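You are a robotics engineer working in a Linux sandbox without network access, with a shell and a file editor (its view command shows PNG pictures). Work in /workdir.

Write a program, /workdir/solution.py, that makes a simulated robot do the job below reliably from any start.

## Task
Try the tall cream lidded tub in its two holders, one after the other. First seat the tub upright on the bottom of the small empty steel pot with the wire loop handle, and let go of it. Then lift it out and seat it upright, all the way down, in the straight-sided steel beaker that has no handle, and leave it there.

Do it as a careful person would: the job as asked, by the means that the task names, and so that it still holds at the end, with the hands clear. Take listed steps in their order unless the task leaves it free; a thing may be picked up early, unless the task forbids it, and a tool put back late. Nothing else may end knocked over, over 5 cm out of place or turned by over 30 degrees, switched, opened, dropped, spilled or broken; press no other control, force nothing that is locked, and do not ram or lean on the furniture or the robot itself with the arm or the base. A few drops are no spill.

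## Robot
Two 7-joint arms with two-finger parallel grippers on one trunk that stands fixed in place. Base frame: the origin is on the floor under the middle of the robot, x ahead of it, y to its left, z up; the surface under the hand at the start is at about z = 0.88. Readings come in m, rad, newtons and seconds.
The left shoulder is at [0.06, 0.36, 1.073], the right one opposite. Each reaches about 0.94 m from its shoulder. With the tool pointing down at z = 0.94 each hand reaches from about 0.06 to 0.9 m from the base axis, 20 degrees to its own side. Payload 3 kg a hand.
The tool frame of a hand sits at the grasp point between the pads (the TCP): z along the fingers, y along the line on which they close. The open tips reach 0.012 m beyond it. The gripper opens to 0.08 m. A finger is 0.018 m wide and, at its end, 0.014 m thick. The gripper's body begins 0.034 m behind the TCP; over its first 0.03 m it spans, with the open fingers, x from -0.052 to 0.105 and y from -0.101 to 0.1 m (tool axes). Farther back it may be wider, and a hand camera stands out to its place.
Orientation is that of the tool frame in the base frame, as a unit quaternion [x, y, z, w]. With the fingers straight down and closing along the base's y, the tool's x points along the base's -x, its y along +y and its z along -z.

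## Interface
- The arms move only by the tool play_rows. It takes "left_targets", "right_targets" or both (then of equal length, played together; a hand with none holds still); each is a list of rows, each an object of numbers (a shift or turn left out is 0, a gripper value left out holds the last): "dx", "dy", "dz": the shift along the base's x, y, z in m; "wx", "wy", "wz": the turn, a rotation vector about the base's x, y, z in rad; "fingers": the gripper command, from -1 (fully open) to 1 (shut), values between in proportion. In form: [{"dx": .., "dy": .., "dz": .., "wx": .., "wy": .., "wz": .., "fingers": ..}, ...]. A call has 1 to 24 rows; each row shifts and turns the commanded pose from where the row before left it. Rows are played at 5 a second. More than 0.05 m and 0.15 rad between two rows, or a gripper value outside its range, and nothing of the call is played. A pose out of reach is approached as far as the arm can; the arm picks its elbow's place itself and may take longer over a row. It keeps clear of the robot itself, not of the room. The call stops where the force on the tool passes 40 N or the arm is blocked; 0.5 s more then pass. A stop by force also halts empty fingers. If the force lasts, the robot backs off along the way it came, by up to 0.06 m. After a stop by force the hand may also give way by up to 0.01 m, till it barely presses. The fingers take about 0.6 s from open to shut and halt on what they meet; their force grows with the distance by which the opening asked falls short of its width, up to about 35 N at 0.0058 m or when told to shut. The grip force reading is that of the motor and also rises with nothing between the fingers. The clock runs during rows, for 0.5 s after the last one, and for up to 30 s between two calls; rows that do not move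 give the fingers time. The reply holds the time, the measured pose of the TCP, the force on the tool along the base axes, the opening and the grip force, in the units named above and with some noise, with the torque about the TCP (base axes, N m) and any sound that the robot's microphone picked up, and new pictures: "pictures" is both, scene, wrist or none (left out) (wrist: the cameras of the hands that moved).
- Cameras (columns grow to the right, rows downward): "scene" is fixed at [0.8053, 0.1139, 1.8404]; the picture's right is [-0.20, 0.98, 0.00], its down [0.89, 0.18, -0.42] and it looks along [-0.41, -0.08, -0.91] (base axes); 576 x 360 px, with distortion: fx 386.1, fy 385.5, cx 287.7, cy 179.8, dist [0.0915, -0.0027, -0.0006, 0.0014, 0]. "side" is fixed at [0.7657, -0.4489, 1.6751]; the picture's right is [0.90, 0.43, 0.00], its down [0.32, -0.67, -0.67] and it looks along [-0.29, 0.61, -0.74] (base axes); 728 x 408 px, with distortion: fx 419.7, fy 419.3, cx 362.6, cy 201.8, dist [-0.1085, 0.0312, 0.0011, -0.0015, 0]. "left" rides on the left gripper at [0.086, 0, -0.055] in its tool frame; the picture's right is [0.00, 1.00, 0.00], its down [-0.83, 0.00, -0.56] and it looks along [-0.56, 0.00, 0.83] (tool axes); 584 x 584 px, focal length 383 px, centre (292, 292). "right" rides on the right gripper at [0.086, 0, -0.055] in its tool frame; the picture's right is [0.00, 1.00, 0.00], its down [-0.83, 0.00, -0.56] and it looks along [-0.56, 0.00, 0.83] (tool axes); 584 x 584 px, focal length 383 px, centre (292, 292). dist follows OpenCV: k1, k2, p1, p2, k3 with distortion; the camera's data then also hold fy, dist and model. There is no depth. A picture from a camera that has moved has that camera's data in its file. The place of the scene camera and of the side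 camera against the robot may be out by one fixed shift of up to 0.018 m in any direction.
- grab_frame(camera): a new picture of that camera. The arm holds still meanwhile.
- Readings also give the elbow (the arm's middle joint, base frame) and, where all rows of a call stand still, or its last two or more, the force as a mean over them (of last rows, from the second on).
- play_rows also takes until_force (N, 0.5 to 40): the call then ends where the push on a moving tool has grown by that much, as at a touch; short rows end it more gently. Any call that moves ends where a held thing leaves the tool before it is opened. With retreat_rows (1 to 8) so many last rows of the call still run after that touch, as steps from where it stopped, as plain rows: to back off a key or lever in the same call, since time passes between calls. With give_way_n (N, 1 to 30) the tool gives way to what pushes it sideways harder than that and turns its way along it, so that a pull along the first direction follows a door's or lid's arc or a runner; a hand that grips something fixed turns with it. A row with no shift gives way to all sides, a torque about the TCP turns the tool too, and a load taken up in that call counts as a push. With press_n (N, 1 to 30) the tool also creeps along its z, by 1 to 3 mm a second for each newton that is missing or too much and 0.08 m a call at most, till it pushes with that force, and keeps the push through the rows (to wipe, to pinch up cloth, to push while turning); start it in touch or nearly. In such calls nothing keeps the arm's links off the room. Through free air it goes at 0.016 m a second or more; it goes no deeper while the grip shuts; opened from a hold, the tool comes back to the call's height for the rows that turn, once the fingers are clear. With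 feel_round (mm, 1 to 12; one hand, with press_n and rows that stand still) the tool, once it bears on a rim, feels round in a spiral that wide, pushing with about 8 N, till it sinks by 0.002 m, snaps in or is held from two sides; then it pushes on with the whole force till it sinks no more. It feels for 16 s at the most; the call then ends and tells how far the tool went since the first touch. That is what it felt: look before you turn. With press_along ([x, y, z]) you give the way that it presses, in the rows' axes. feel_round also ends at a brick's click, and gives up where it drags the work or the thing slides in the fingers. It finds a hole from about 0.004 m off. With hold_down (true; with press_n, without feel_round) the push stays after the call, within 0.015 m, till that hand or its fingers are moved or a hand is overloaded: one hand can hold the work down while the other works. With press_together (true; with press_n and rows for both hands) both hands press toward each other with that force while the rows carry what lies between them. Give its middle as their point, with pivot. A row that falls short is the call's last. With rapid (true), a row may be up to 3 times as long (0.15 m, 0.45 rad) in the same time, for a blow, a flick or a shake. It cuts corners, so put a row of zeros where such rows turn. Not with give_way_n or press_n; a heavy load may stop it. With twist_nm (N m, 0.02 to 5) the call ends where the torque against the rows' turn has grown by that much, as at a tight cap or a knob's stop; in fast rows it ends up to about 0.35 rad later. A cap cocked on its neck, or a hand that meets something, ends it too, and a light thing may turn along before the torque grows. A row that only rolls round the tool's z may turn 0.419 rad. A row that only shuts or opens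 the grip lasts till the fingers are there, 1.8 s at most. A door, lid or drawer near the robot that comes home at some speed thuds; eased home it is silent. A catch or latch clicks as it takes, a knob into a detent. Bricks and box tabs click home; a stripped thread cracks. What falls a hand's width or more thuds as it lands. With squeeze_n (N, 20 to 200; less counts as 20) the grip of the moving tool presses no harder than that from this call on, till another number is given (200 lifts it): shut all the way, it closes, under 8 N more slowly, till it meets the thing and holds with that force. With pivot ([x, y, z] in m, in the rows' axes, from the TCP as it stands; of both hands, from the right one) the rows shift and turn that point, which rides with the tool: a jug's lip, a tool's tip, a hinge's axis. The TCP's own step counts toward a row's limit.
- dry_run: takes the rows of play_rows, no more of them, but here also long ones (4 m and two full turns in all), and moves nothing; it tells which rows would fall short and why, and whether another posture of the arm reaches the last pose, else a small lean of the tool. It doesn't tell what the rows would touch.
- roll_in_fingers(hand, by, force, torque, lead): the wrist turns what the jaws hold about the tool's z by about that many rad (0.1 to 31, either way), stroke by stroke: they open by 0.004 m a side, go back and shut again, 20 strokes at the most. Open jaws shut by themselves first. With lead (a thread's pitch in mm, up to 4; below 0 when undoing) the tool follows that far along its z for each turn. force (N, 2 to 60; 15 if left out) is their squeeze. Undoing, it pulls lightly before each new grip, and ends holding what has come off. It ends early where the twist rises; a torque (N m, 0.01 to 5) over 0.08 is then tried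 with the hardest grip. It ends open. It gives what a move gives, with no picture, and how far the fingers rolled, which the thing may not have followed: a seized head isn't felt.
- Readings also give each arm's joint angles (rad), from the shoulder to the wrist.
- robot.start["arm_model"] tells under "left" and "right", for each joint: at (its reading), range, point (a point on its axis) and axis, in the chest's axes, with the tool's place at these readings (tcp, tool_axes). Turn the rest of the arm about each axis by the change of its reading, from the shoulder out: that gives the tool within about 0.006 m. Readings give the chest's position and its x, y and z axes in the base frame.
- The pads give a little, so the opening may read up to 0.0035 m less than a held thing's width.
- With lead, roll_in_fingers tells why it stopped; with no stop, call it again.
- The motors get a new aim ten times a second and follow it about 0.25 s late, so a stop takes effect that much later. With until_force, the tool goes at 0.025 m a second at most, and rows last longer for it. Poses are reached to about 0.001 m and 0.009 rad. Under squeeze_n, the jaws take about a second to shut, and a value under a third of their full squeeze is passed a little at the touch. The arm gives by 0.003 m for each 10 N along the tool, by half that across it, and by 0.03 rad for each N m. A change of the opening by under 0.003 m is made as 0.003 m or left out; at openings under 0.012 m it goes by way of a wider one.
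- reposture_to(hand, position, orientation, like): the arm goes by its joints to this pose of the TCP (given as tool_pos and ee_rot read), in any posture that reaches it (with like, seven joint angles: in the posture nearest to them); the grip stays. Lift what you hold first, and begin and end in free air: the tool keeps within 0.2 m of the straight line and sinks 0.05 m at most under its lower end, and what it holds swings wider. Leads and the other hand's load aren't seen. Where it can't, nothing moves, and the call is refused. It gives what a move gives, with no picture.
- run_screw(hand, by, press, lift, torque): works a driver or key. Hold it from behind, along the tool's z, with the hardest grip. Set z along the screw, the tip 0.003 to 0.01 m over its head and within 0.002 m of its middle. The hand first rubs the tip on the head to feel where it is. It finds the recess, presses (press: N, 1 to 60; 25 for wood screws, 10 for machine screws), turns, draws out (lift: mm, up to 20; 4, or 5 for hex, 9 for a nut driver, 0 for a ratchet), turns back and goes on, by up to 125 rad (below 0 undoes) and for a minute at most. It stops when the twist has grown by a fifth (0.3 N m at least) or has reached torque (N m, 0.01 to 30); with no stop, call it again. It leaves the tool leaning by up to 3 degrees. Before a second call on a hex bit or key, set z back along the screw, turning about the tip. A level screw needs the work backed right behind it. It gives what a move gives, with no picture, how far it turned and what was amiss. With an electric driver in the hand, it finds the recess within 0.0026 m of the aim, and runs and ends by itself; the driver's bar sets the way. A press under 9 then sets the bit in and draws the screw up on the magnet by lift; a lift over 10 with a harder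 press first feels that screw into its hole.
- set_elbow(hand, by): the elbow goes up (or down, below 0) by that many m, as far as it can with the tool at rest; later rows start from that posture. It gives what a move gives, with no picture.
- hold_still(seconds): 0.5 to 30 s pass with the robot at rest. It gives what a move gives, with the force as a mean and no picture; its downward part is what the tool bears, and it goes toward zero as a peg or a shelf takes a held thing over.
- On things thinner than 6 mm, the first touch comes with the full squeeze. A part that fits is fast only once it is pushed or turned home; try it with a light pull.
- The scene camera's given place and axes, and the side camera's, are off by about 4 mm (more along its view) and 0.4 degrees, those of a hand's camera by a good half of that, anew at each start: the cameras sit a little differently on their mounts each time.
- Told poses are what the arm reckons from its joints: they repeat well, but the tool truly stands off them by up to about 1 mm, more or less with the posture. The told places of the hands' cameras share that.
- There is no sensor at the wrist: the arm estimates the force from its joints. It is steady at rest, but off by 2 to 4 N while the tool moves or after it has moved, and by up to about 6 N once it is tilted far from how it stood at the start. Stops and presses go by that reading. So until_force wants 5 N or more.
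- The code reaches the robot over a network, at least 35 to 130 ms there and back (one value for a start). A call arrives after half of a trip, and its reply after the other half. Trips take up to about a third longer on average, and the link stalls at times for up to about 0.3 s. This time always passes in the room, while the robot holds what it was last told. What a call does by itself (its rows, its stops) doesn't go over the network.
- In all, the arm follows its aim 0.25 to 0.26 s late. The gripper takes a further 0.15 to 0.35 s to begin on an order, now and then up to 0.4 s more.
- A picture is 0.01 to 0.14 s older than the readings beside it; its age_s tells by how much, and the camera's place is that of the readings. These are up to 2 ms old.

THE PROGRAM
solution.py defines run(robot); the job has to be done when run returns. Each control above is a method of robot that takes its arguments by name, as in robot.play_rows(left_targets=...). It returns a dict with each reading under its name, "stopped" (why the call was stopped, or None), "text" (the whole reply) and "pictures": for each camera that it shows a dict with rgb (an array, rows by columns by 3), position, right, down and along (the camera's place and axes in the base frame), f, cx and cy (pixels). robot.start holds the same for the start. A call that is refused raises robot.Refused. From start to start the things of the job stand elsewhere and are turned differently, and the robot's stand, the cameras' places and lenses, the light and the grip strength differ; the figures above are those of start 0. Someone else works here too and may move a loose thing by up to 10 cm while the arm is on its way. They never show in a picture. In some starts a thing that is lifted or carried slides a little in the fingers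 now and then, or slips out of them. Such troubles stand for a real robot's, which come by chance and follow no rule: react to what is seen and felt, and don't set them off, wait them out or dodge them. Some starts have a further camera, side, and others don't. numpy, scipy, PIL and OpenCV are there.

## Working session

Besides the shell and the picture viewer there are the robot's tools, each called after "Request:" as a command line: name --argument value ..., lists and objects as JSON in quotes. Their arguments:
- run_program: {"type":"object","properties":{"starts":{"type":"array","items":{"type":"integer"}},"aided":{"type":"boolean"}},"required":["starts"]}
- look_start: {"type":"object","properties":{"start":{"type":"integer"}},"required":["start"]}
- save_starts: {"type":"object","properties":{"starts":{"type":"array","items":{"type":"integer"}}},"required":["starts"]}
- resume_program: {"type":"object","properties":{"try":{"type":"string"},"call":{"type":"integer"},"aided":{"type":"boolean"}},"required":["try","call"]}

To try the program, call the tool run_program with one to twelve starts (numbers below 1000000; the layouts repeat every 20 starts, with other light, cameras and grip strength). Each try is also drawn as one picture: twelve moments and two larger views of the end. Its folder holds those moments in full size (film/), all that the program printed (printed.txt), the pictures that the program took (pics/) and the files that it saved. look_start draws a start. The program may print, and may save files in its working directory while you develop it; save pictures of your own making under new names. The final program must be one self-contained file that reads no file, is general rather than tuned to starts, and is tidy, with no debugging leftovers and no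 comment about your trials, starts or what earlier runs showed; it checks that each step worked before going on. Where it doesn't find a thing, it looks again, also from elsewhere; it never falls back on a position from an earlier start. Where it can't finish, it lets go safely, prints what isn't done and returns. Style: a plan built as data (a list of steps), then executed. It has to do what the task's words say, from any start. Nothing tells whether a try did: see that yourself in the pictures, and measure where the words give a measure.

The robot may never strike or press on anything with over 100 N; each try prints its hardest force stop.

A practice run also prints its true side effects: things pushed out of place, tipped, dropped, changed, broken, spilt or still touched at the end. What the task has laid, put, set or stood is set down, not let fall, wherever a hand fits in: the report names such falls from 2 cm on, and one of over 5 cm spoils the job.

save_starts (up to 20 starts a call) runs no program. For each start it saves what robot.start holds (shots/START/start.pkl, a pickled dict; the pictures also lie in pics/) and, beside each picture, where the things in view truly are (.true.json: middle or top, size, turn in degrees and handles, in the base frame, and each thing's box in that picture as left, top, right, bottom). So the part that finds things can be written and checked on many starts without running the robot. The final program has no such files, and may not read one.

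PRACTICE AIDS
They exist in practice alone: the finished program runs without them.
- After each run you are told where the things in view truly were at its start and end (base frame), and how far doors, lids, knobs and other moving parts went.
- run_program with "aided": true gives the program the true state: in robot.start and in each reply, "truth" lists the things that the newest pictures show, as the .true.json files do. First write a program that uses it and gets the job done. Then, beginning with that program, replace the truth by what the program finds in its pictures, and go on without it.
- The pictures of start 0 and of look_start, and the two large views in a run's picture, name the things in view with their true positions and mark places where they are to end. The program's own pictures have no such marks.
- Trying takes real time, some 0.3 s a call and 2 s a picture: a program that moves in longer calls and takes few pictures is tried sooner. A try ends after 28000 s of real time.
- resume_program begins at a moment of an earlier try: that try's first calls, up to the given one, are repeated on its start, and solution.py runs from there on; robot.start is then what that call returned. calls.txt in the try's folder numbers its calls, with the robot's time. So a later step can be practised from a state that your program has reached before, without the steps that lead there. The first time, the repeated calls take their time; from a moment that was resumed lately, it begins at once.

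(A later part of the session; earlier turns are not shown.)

```bash
cd /workdir; cat > summ.py <<'E'
import pickle,json,glob,sys
import numpy as np
def truth(s):
    th={}
    for f in glob.glob(f'shots/{s}/pics/*.true.json'):
        for t in json.load(open(f))['things']:
            k=(t['name'],'top' in t)
            th.setdefault(k,t)
    return th
if __name__=='__main__':
  for s in range(20):
    d=pickle.load(open(f'shots/{s}/start.pkl','rb'))
    th=truth(s)
    tub=th['tall tub',False]['centre'];pot=th['melting pot',True];b=th['steel beaker',True]['top']
    print(s,list(d['pictures']),'tub',tub[:2],'pot',pot['top'],pot['yaw'],'beak',b,'cup',th.get(('clean paper cup',False),{}).get('centre'),d['pictures']['scene']['position'],d['pictures']['scene']['f'])
    sh={'L':np.array([.06,.36]),'R':np.array([.06,-.36])}
    print('    ',{k:[round(float(np.linalg.norm(np.array(p[:2])-v)),2) for p in (tub,pot['top'],b)] for k,v in sh.items()}, [k for k,t in th.items() if 'size' not in t and 'moves' not in t])
E
python3 summ.py
```

```text
0 ['scene', 'right', 'left', 'side'] tub [0.717, 0.026] pot [0.578, 0.293, 0.884] 74.0 beak [0.508, -0.179, 0.884] cup [0.734, 0.36, 0.916] [0.8053 0.1139 1.8404] 386.1
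     {'L': [0.74, 0.52, 0.7], 'R': [0.76, 0.83, 0.48]} []
1 ['scene', 'right', 'left', 'side'] tub [0.693, -0.313] pot [0.513, 0.198, 0.884] 150.0 beak [0.458, -0.092, 0.884] cup [0.684, 0.36, 0.916] [ 0.5337 -0.1793  1.9071] 275.6
     {'L': [0.92, 0.48, 0.6], 'R': [0.63, 0.72, 0.48]} []
2 ['scene', 'right', 'left', 'side'] tub [0.483, -0.154] pot [0.555, 0.121, 0.884] 68.0 beak [0.488, -0.02, 0.884] cup [0.684, 0.36, 0.916] [0.2166 0.0242 1.7805] 474.2
     {'L': [0.67, 0.55, 0.57], 'R': [0.47, 0.69, 0.55]} []
3 ['scene', 'right', 'left', 'side'] tub [0.677, -0.255] pot [0.635, 0.177, 0.884] 156.0 beak [0.503, -0.056, 0.884] cup [0.734, 0.41, 0.916] [0.4106 0.0063 1.874 ] 385.0
     {'L': [0.87, 0.6, 0.61], 'R': [0.63, 0.79, 0.54]} []
4 ['scene', 'right', 'left', 'side'] tub [0.538, -0.376] pot [0.561, 0.16, 0.884] -176.0 beak [0.573, -0.14, 0.884] cup [0.684, 0.31, 0.916] [ 0.2196 -0.099   1.8419] 474.2
     {'L': [0.88, 0.54, 0.72], 'R': [0.48, 0.72, 0.56]} []
5 ['scene', 'right', 'left', 'side'] tub [0.556, -0.316] pot [0.514, 0.196, 0.884] -171.0 beak [0.605, 0.06, 0.884] cup [0.684, 0.36, 0.916] [ 0.1473 -0.0543  1.8103] 474.2
     {'L': [0.84, 0.48, 0.62], 'R': [0.5, 0.72, 0.69]} []
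6 ['scene', 'right', 'left', 'side'] tub [0.662, -0.289] pot [0.553, 0.21, 0.884] 143.0 beak [0.566, 0.002, 0.884] cup [0.734, 0.36, 0.916] [ 0.6293 -0.0427  1.8591] 474.2
     {'L': [0.89, 0.52, 0.62], 'R': [0.61, 0.75, 0.62]} []
7 ['scene', 'right', 'left', 'side'] tub [0.538, -0.296] pot [0.746, 0.118, 0.884] 111.0 beak [0.658, -0.146, 0.884] cup [0.734, 0.36, 0.916] [ 0.8116 -0.0951  1.8259] 459.5
     {'L': [0.81, 0.73, 0.78], 'R': [0.48, 0.84, 0.64]} []
8 ['scene', 'right', 'left', 'side'] tub [0.576, -0.242] pot [0.634, 0.08, 0.884] 36.0 beak [0.56, -0.089, 0.884] cup [0.734, 0.31, 0.916] [ 0.5395 -0.0207  1.8187] 447.6
     {'L': [0.79, 0.64, 0.67], 'R': [0.53, 0.72, 0.57]} []
9 ['scene', 'right', 'left', 'side'] tub [0.524, -0.225] pot [0.516, 0.217, 0.884] -33.0 beak [0.467, 0.02, 0.884] cup [0.734, 0.36, 0.916] [ 0.2348 -0.1215  1.8632] 445.2
     {'L': [0.75, 0.48, 0.53], 'R': [0.48, 0.74, 0.56]} []
10 ['scene', 'right', 'left', 'side'] tub [0.658, -0.302] pot [0.426, 0.242, 0.884] -83.0 beak [0.61, -0.148, 0.884] cup [0.684, 0.36, 0.916] [0.3737 0.0911 1.9164] 284.6
     {'L': [0.89, 0.38, 0.75], 'R': [0.6, 0.7, 0.59]} []
11 ['scene', 'right', 'left', 'side'] tub [0.39, -0.057] pot [0.377, 0.184, 0.884] 90.0 beak [0.54, 0.197, 0.884] cup [0.634, 0.36, 0.916] [0.3169 0.1387 1.8189] 474.2
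     {'L': [0.53, 0.36, 0.51], 'R': [0.45, 0.63, 0.74]} []
12 ['scene', 'right', 'left', 'side'] tub [0.448, -0.009] pot [0.44, 0.314, 0.884] 59.0 beak [0.584, -0.089, 0.884] cup [0.684, 0.36, 0.916] [0.2874 0.0281 1.8615] 474.2
     {'L': [0.54, 0.38, 0.69], 'R': [0.52, 0.77, 0.59]} []
13 ['scene', 'right', 'left', 'side'] tub [0.618, -0.179] pot [0.678, 0.186, 0.884] -142.0 beak [0.482, -0.08, 0.884] cup [0.684, 0.31, 0.916] [0.7615 0.0617 1.815 ] 360.1
     {'L': [0.78, 0.64, 0.61], 'R': [0.59, 0.82, 0.51]} [('charging lead', False)]
14 ['scene', 'right', 'left', 'side'] tub [0.534, -0.219] pot [0.478, 0.36, 0.884] 118.0 beak [0.654, -0.138, 0.884] cup [0.684, 0.36, 0.916] [0.318  0.2117 1.881 ] 352.3
     {'L': [0.75, 0.42, 0.78], 'R': [0.49, 0.83, 0.63]} []
15 ['scene', 'right', 'left', 'side'] tub [0.48, -0.091] pot [0.708, 0.181, 0.884] 171.0 beak [0.635, -0.017, 0.884] cup [0.734, 0.31, 0.916] [ 0.5727 -0.0592  1.852 ] 474.2
     {'L': [0.62, 0.67, 0.69], 'R': [0.5, 0.84, 0.67]} []
16 ['scene', 'right', 'left', 'side'] tub [0.442, -0.031] pot [0.599, 0.104, 0.884] 22.0 beak [0.606, -0.07, 0.884] cup [0.684, 0.31, 0.916] [0.3401 0.1017 1.8298] 474.2
     {'L': [0.55, 0.6, 0.69], 'R': [0.5, 0.71, 0.62]} []
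17 ['scene', 'right', 'left', 'side'] tub [0.522, -0.294] pot [0.419, -0.038, 0.884] -98.0 beak [0.458, 0.09, 0.884] cup None [0.1408 0.046  1.8146] 474.2
     {'L': [0.8, 0.54, 0.48], 'R': [0.47, 0.48, 0.6]} []
18 ['scene', 'right', 'left', 'side'] tub [0.418, -0.228] pot [0.491, 0.25, 0.884] 58.0 beak [0.58, -0.027, 0.884] cup [0.684, 0.36, 0.916] [0.2643 0.0931 1.8825] 417.9
     {'L': [0.69, 0.44, 0.65], 'R': [0.38, 0.75, 0.62]} []
19 ['scene', 'right', 'left', 'side'] tub [0.548, -0.232] pot [0.606, 0.431, 0.884] 169.0 beak [0.691, 0.0, 0.884] cup [0.734, 0.41, 0.916] [0.3067 0.4904 2.2054] 474.2
     {'L': [0.77, 0.55, 0.73], 'R': [0.5, 0.96, 0.73]} [('charging lead', False)]
```

View /workdir/dbg/m0.png

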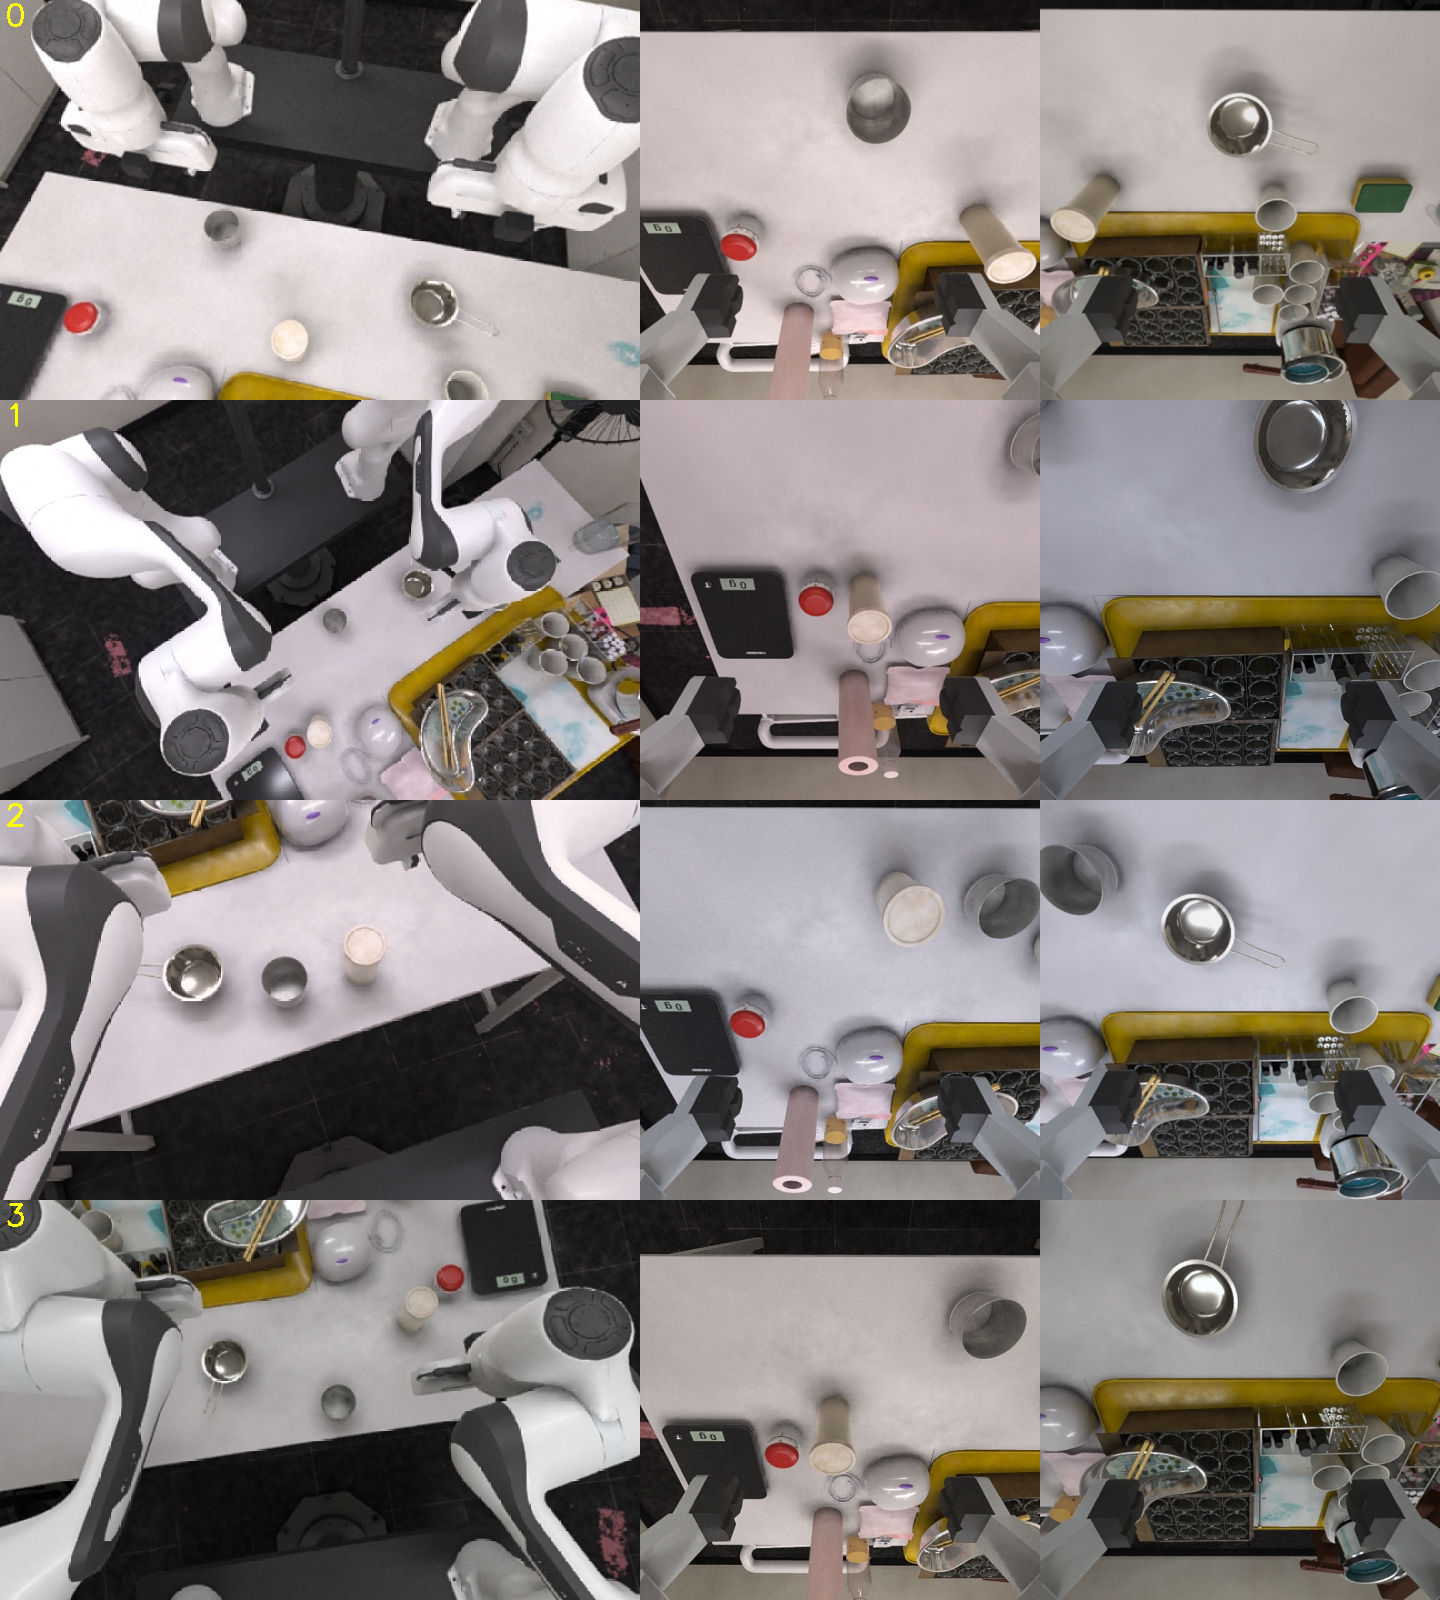

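View /workdir/dbg/m1.png

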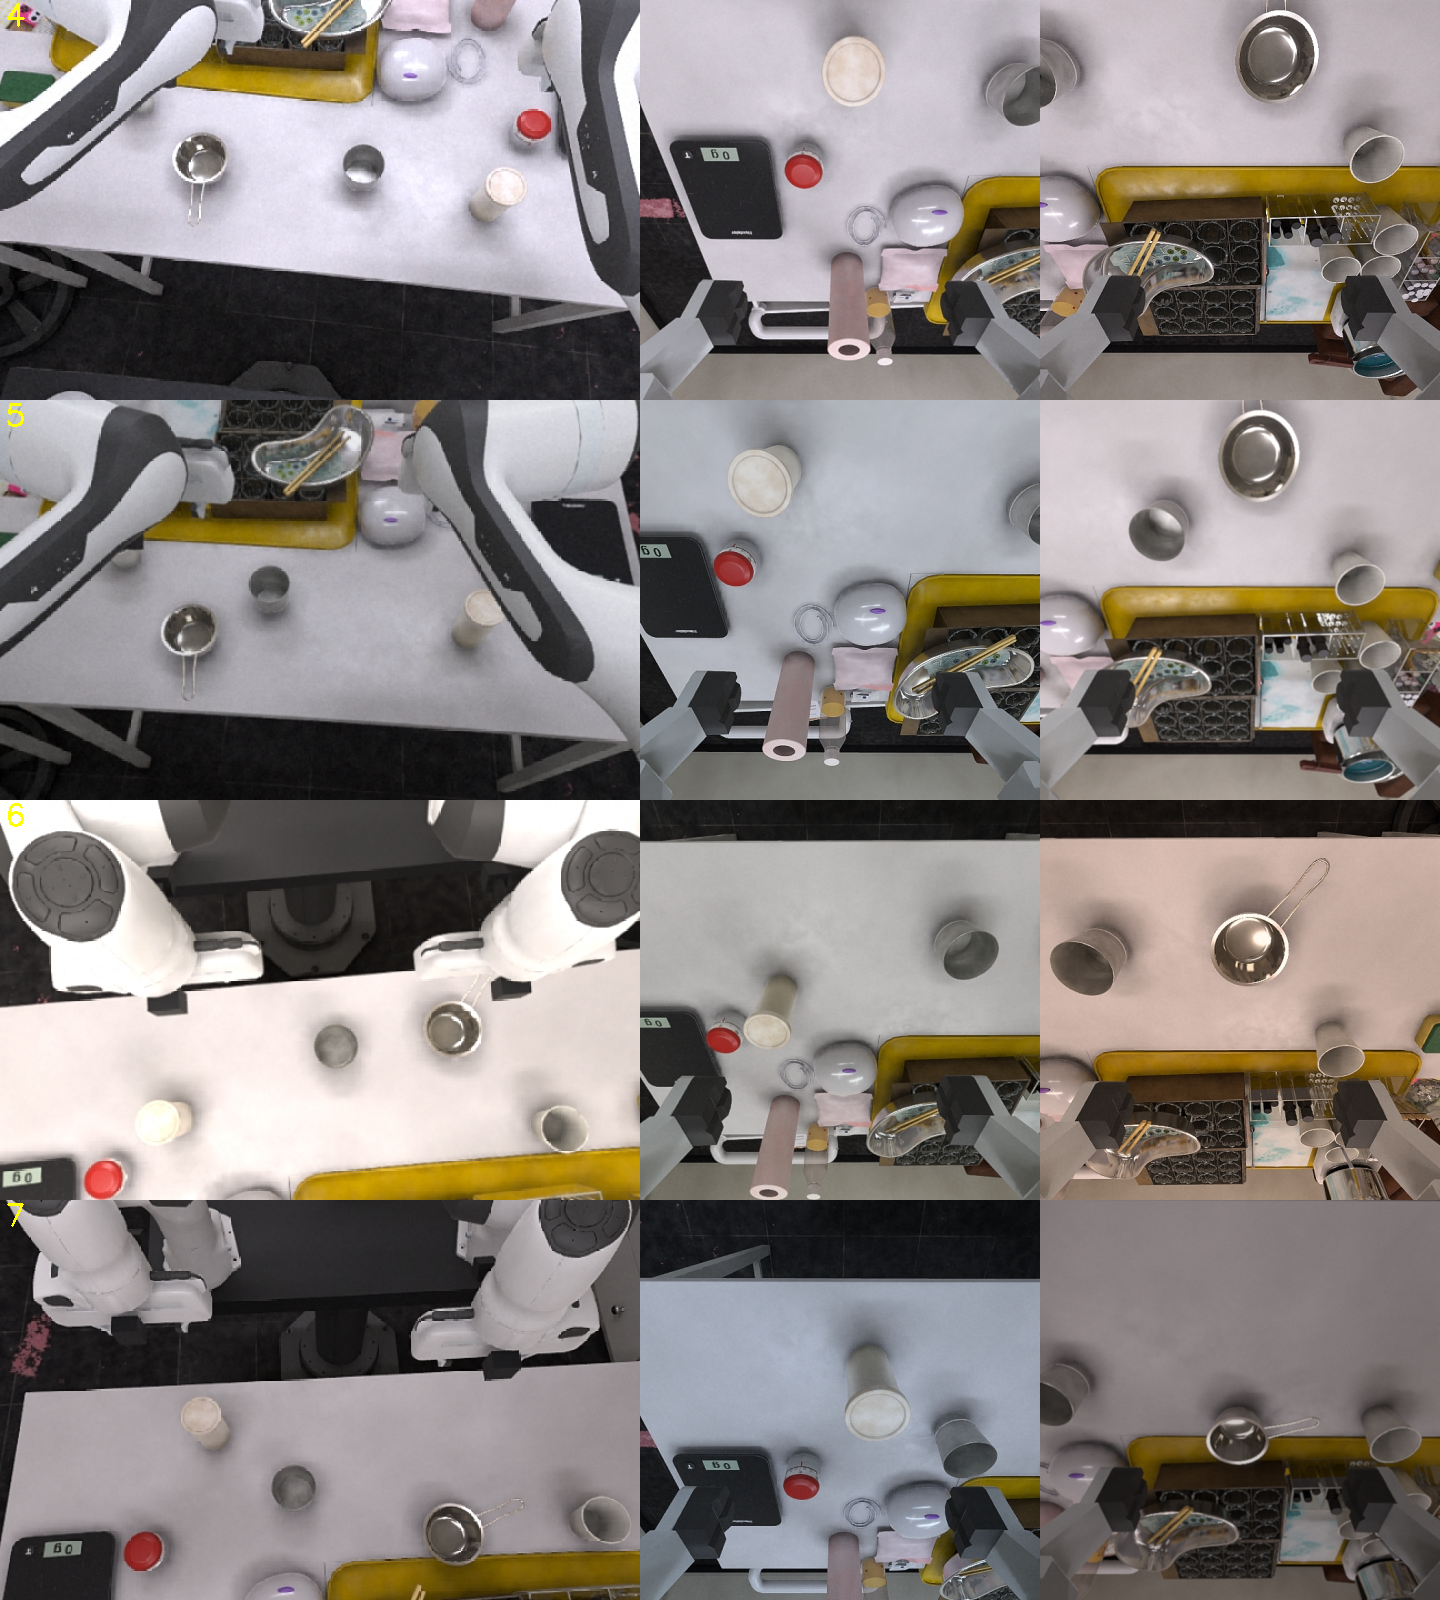

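View /workdir/dbg/m2.png

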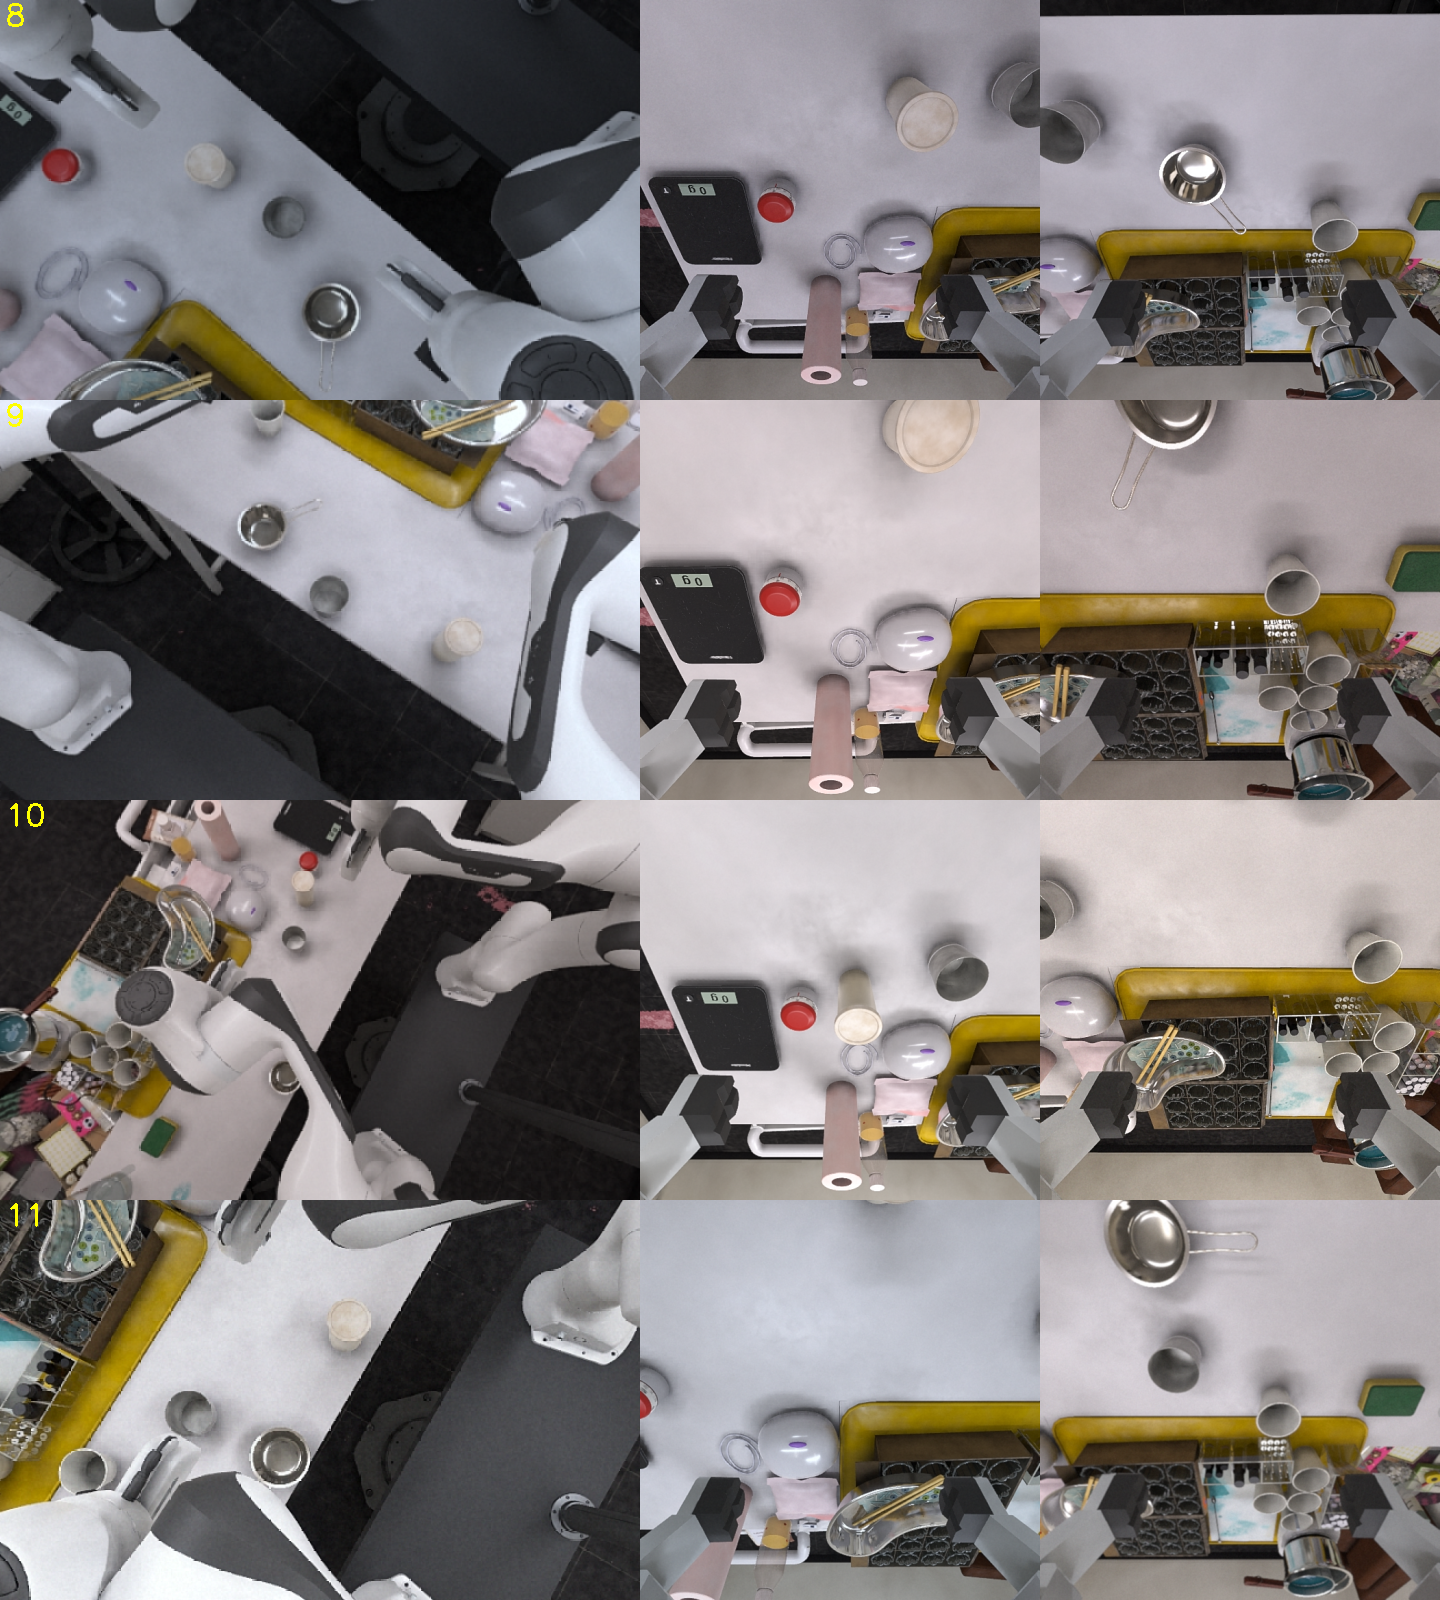

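```bash
cd /workdir; cat > zoom.py <<'E'
import pickle,cv2,numpy as np
def crop(s,c,x,y,r=80,k=3):
    im=pickle.load(open(f'shots/{s}/start.pkl','rb'))['pictures'][c]['rgb']
    im=cv2.copyMakeBorder(im,r,r,r,r,cv2.BORDER_CONSTANT)
    return cv2.resize(im[y:y+2*r,x:x+2*r],None,fx=k,fy=k,interpolation=cv2.INTER_CUBIC)
a=[crop(7,'right',345,285),crop(9,'right',425,60),crop(4,'right',312,102)]
b=[crop(0,'right',350,155),crop(6,'left',72,232),crop(5,'left',175,190)]
c=[crop(1,'left',385,70),crop(3,'left',232,140),crop(0,'side',445,275,40,6)]
cv2.imwrite('dbg/z.png',np.vstack([np.hstack(a),np.hstack(b),np.hstack(c)])[:,:,::-1])
E
python3 zoom.py
```

```text
(no output)
```

View /workdir/dbg/z.png

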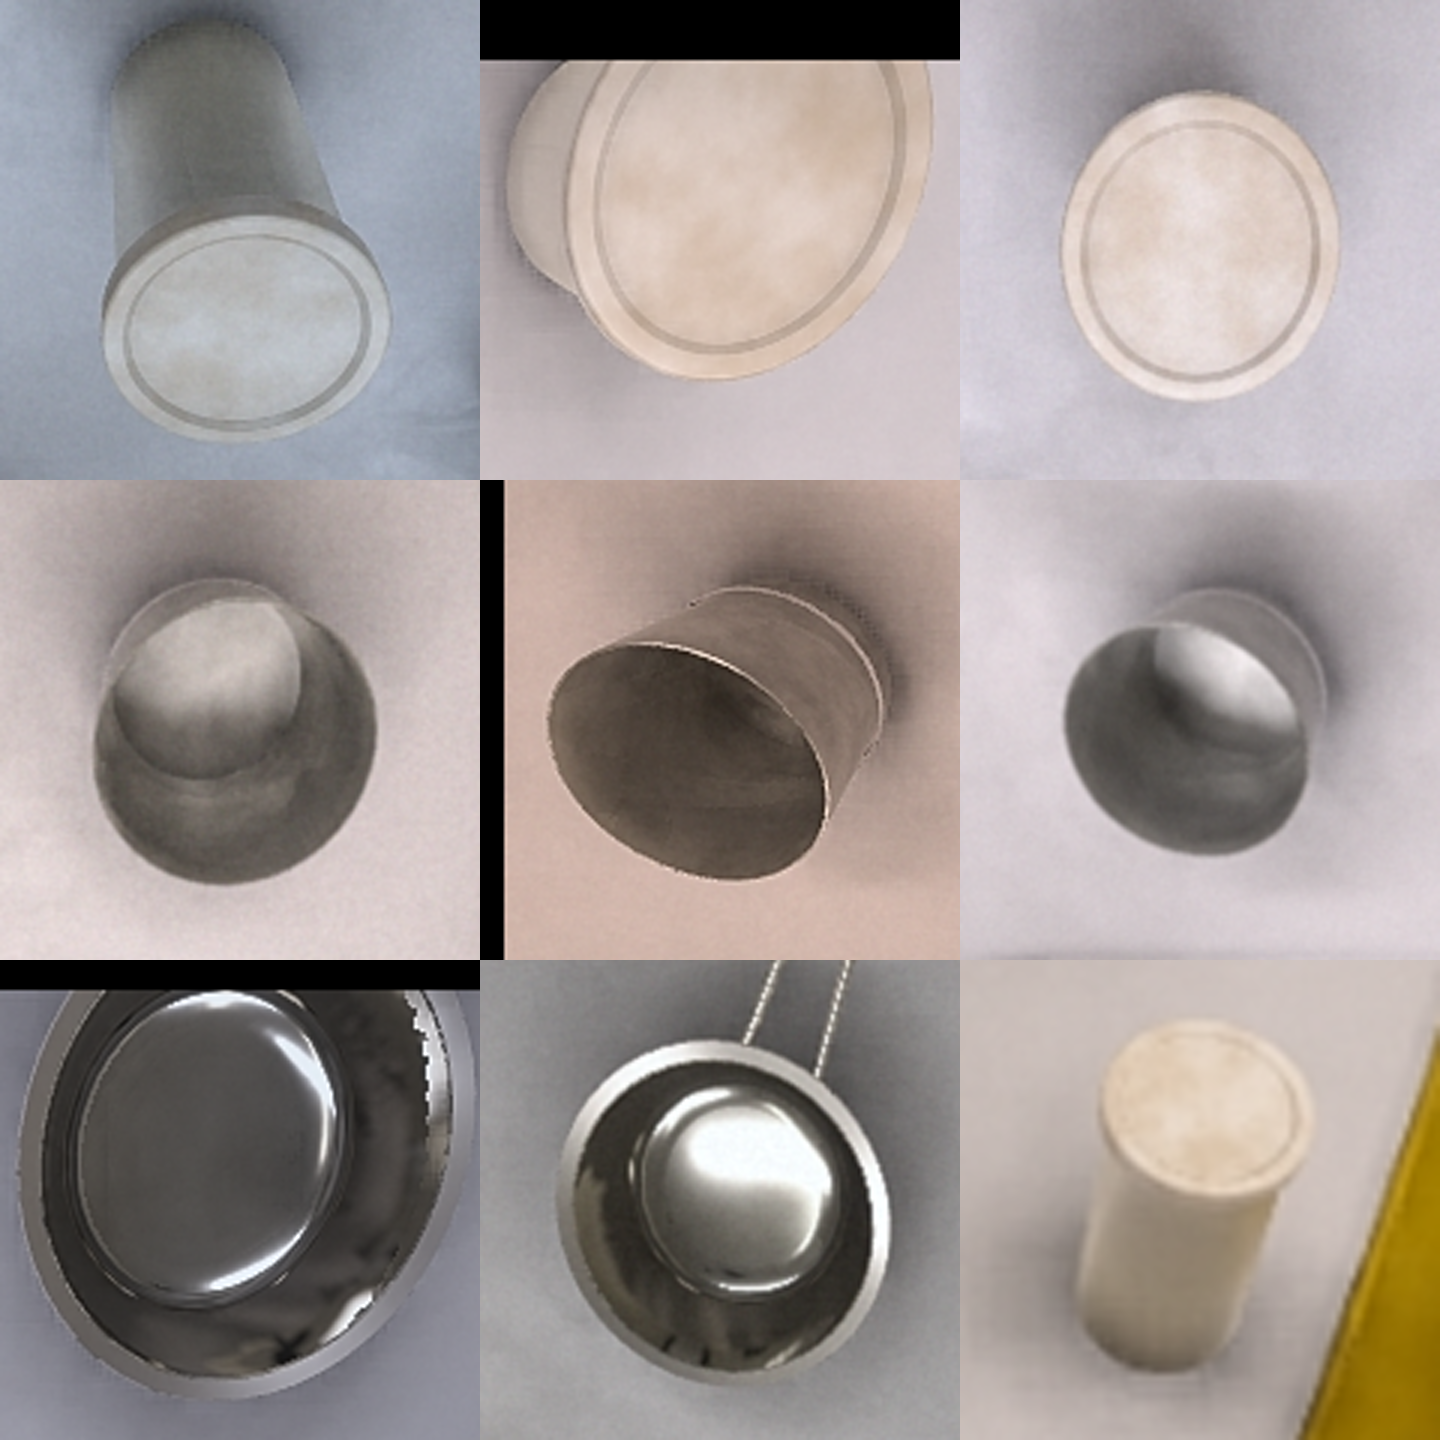

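```bash
cd /workdir; cat > lib0.py <<'E'
import numpy as np, pickle, cv2
from scipy.spatial.transform import Rotation as Rot
DOWN=Rot.from_quat([0,1,0,0])
def att(yaw=0,lean=0):
    return Rot.from_euler('z',yaw)*Rot.from_euler('y',-lean)*DOWN
class B:
    def __init__(s,robot): s.r=robot; s.last=robot.start; s.log=[]; s.truth={}; s.note(robot.start,'start')
    def note(s,r,tag=''):
        s.last={**s.last,**r}
        for t in r.get('truth',[]) if isinstance(r.get('truth',[]),list) else r['truth']['things']:
            s.truth[t['name'],'top' in t]=t
        if r.get('pictures'):
            s.log.append(dict(tag=tag,pictures=r['pictures'],truth=r.get('truth'),read={k:v for k,v in s.last.items() if k not in('pictures','text','truth','arm_model')}))
        return r
    def pose(s,h): return np.array(s.last[h+'_tool_pos']),Rot.from_quat(s.last[h+'_ee_rot'])
    def rows(s,h,p,R=None,step=0.04,fingers=None):
        p0,R0=s.pose(h); d=np.array(p)-p0; w=((R if R is not None else R0)*R0.inv()).as_rotvec()
        n=max(1,int(np.ceil(max(np.linalg.norm(d)/step,np.linalg.norm(w)/0.13))))
        row=dict(zip(['dx','dy','dz','wx','wy','wz'],map(float,np.r_[d,w]/n)))
        if fingers is not None: row['fingers']=fingers
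        return [dict(row) for _ in range(n)]
    def move(s,h,p,R=None,step=0.04,fingers=None,**k):
        rows=s.rows(h,p,R,step,fingers)
        for i in range(0,len(rows),24):
            r=s.note(s.r.play_rows(**{h+'_targets':rows[i:i+24]},**k))
            if r['stopped']: print('STOP',r['stopped']); break
        return r
    def grip(s,h,f,**k): return s.note(s.r.play_rows(**{h+'_targets':[{'fingers':f},{},{}]},**k))
    def look(s,c,tag=''): return s.note(s.r.grab_frame(camera=c),tag)
    def show(s,h,tag=''):
        l=s.last; print(tag,l['time_s'],l[h+'_tool_pos'],l[h+'_ee_rot'],'F',l[h+'_wrist_force'],'T',l[h+'_ft_torque'],'w',l[h+'_width'],l[h+'_gripper_force'],l['stopped'])
    def save(s): pickle.dump(s.log,open('log.pkl','wb'))
E
cat lib0.py > solution.py; cat >> solution.py <<'E'
def run(robot):
    b=B(robot); h='right'
    print(type(robot.start['truth']))
    tub=np.array(b.truth['tall tub',False]['centre']); pot=np.array(b.truth['melting pot',True]['top']); bk=np.array(b.truth['steel beaker',True]['top'])
    r=robot.dry_run(right_targets=b.rows(h,[0.7,0.3,1.08],att(),step=0.1)); print({k:v for k,v in r.items()})
    r=robot.dry_run(right_targets=b.rows(h,[0.5,0.0,1.08],att(),step=1)); print({k:v for k,v in r.items()})
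    b.move('left',[0.4,0.45,1.25],att())
    b.move(h,[tub[0]+0.02,tub[1],1.15],att()); b.look(h,'a')
    r=b.move(h,[tub[0],tub[1],1.04],att()); b.look(h,'b'); print(r['text'])
    b.move(h,[tub[0],tub[1],0.978],att(),step=0.01,until_force=8); b.show(h,'down'); b.look(h,'c')
    # side view with the other hand
    b.move('left',[tub[0]-0.16,tub[1]+0.22,1.12],att(-1.0,0.5)); b.show('left'); b.look('left','d')
    r=b.grip(h,1,squeeze_n=20); print(r['text']); b.look(h,'e'); b.look('left','f'); b.look('side','f')
    b.move('left',[0.4,0.45,1.25],att())
    r=b.note(robot.hold_still(seconds=0.5)); b.show(h,'still')
    b.move(h,[tub[0],tub[1],1.07],att(),step=0.02); b.show(h,'up'); b.look(h,'g')
    r=b.note(robot.hold_still(seconds=0.5)); b.show(h,'still'); print(r['text'])
    b.move(h,[pot[0]+0.03,pot[1],1.07],att(),step=0.02); b.show(h,'over'); b.look(h,'h')
    b.move(h,[pot[0],pot[1],1.05],att(),step=0.02); b.show(h,'over'); b.look(h,'i')
    r=b.move(h,[pot[0],pot[1],0.97],att(),step=0.005,until_force=6); b.show(h,'seat'); print(r['text']); b.look(h,'j')
    r=b.note(robot.hold_still(seconds=0.5)); b.show(h,'still')
    z=b.pose(h)[0][2]
    b.grip(h,-1); b.show(h,'open'); b.look(h,'k')
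    b.move(h,[pot[0],pot[1],1.1],att(),step=0.02); b.look(h,'l'); print(b.truth['tall tub',False],b.truth['tall tub lid',False])
    b.move(h,[pot[0],pot[1],z],att(),step=0.01,until_force=8); b.show(h,'down')
    b.grip(h,1,squeeze_n=200); b.show(h,'shut')
    b.move(h,[pot[0],pot[1],1.07],att(),step=0.02); b.show(h,'up'); b.look(h,'m')
    b.move(h,[bk[0]+0.03,bk[1],1.07],att(),step=0.02); b.show(h,'over'); b.look(h,'n')
    b.move(h,[bk[0],bk[1],1.065],att(),step=0.02); b.show(h,'over'); b.look(h,'o')
    r=b.move(h,[bk[0],bk[1],0.97],att(),step=0.005,until_force=6); b.show(h,'seat'); print(r['text']); b.look(h,'p')
    b.grip(h,-1); b.show(h,'open')
    b.move(h,[bk[0],bk[1],1.1],att(),step=0.02); b.look(h,'q'); print(b.truth['tall tub',False],b.truth['tall tub lid',False])
    b.save()
E
```

```text
(no output)
```

Request:
run_program --starts '[2]' --aided true

```text
start 2: the program ran to its end; ended at 55 s after 44 calls; force stops 0; side effects: none; picture: runs/002_start2/film.png
truly, at the start (base frame, m): tall tub middle [0.483, -0.154, 0.941], turned 106.0 degrees; melting pot top [0.555, 0.121, 0.884], turned 68.0 degrees; steel beaker top [0.488, -0.02, 0.884], turned 79.0 degrees; tall tub lid middle [0.483, -0.154, 1.001], turned 106.0 degrees; melting pot middle [0.571, 0.162, 0.909], turned 68.0 degrees; steel beaker middle [0.488, -0.02, 0.917], turned 79.0 degrees; clean paper cup middle [0.684, 0.36, 0.916], turned -158.0 degrees; dial middle [0.695, -0.4, 0.928], turned to 0.0 degrees (shut 0.0, open 355.0); dye bottle cap middle [0.809, 0.229, 0.932], turned 125.0 degrees; fragrance bottle cap middle [0.824, 0.294, 0.964], turned 100.0 degrees; fragrance bottle cap middle [0.812, 0.322, 0.964], turned 100.0 degrees;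 lamp key middle [0.77, -0.164, 0.94], slid to -0.0 (shut 0.0, open 0.002); dye bottle cap middle [0.814, 0.264, 0.932], turned 56.0 degrees; kitchen timer middle [0.695, -0.4, 0.897], turned -90.0 degrees; dye bottle middle [0.809, 0.229, 0.91], turned 125.0 degrees; dye bottle cap middle [0.837, 0.231, 0.932], turned 91.0 degrees
truly, at the end (base frame, m): tall tub middle [0.488, -0.025, 0.957], turned 103.0 degrees; melting pot top [0.555, 0.121, 0.884], turned 68.0 degrees; steel beaker top [0.488, -0.025, 0.884], turned 79.0 degrees; tall tub lid middle [0.488, -0.025, 1.018], turned 103.0 degrees; steel beaker middle [0.488, -0.025, 0.917], turned 79.0 degrees; melting pot middle [0.571, 0.162, 0.909], turned 68.0 degrees; lamp key middle [0.77, -0.164, 0.94], slid to -0.0 (shut 0.0, open 0.002); flower glass middle [0.835, -0.001, 0.913], turned 126.0 degrees; used wick tab middle [0.853, 0.056, 0.958], turned 90.0 degrees; flower glass middle [0.832, 0.057, 0.913], turned 104.0 degrees; dome lamp middle [0.809, -0.171, 0.913], turned 102.0 degrees; chopstick middle [0.872, -0.017, 0.975], turned 150.0 degrees; used wick tab middle [0.861, 0.042, 0.958], turned 90.0 degrees; used wick tab middle [0.863, 0.065, 0.958], turned 90.0 degrees; wax cake middle [0.878, 0.01, 0.951], turned 90.0 degrees; flower glass middle [0.829, 0.115, 0.913], turned 113.0 degrees
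truly, parts that move: dial turns from 0 (shut) to 355 (open) degrees: 0 at the start, 0 to 0 on the way, 0 at the end; lamp key slides from 0 (shut) to 2 (open) mm: -0 at the start, -0 to -0 on the way, -0 at the end
{'name': 'tall tub lid', 'centre': [0.555, 0.121, 1.005], 'size': [0.07, 0.07, 0.01], 'yaw': 103.0, 'tilt': 0, 'foot_top_z': [1.0, 1.01]}
down 41.6 [0.5556, 0.1213, 0.9951] [0.0, 1.0, 0.0, 0.0] F [-0.4, 0.4, 1.8] T [0.07, -0.07, 0.04] w 0.08 0.0 None
shut 43.7 [0.5556, 0.1213, 0.9951] [0.0, 1.0, 0.0, 0.0] F [-0.1, 0.3, 1.9] T [0.07, -0.03, 0.04] w 0.061 41.2 None
up 45.1 [0.5547, 0.1211, 1.0705] [0.0, 1.0, 0.0, 0.0] F [0.0, 0.9, -1.1] T [-0.01, 0.0, 0.0] w 0.061 41.1 None
over 47.4 [0.5186, -0.0197, 1.0696] [0.0, 1.0, 0.0, 0.0] F [-0.1, 1.2, 0.1] T [0.05, 0.05, -0.11] w 0.061 40.9 None
over 48.6 [0.4882, -0.0204, 1.0644] [-0.001, 1.0, 0.0, 0.0] F [2.1, 0.0, 0.6] T [0.22, 0.11, -0.19] w 0.061 40.3 None
STOP stopped in row 13 (right hand): the force on the tool changed by as much as was asked; the commanded pose now lies on the row's line, as far along as the tool got
seat 52.0 [0.4883, -0.0203, 1.0074] [0.0, 1.0, 0.0, 0.0] F [0.2, 0.4, 3.4] T [0.05, -0.09, -0.03] w 0.0608 40.8 stopped in row 13 (right hand): the force on the tool changed by as much as was asked; the commanded pose now lies on the row's line, as far along as the tool got
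time_s: 52.0
left_tool_pos: [0.4005, 0.4495, 1.2496]
left_ee_rot: [0.0, 1.0, -0.001, 0.003]
left_wrist_force: [0.3, 0.3, -2.6]
left_ft_torque: [0.05, -0.03, -0.08]
left_width: 0.08
left_gripper_force: 0.1
left_joint angles: [0.033, -0.654, -0.199, 2.211, -0.119, 1.569, -0.126]
left_elbow: [-0.0668, 0.3808, 1.3731]
right_tool_pos: [0.4883, -0.0203, 1.0074]
right_ee_rot: [0.0, 1.0, 0.0, 0.0]
right_wrist_force: [0.2, 0.4, 3.4]
right_ft_torque: [0.05, -0.09, -0.03]
right_width: 0.0608
right_gripper_force: 40.8
right_joint angles: [0.314, 0.073, 0.36, 2.157, -0.033, 0.916, 0.693]
right_elbow: [0.146, -0.3009, 1.3829]
right joints allow a turn about the tool's z of: [1.396, -4.363]
chest position: [0.0, 0.0, 1.0731]
chest axes: [[1.0, 0.0, 0.0], [0.0, 1.0, 0.0], [0.0, 0.0, 1.0]]
stopped in row 13 (right hand): the force on the tool changed by as much as was asked; the commanded pose now lies on the row's line, as far along as the tool got
open 53.7 [0.4883, -0.0203, 1.0074] [0.0, 1.0, 0.0, 0.0] F [0.1, 0.4, 3.3] T [0.01, -0.11, -0.03] w 0.0798 0.1 None
{'name': 'tall tub', 'centre': [0.488, -0.025, 0.957], 'size': [0.062, 0.062, 0.122], 'yaw': 103.0, 'tilt': 0, 'foot_top_z': [0.896, 1.019]} {'name': 'tall tub lid', 'centre': [0.488, -0.025, 1.018], 'size': [0.07, 0.07, 0.01], 'yaw': 103.0, 'tilt': 0, 'foot_top_z': [1.013, 1.023]}
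```

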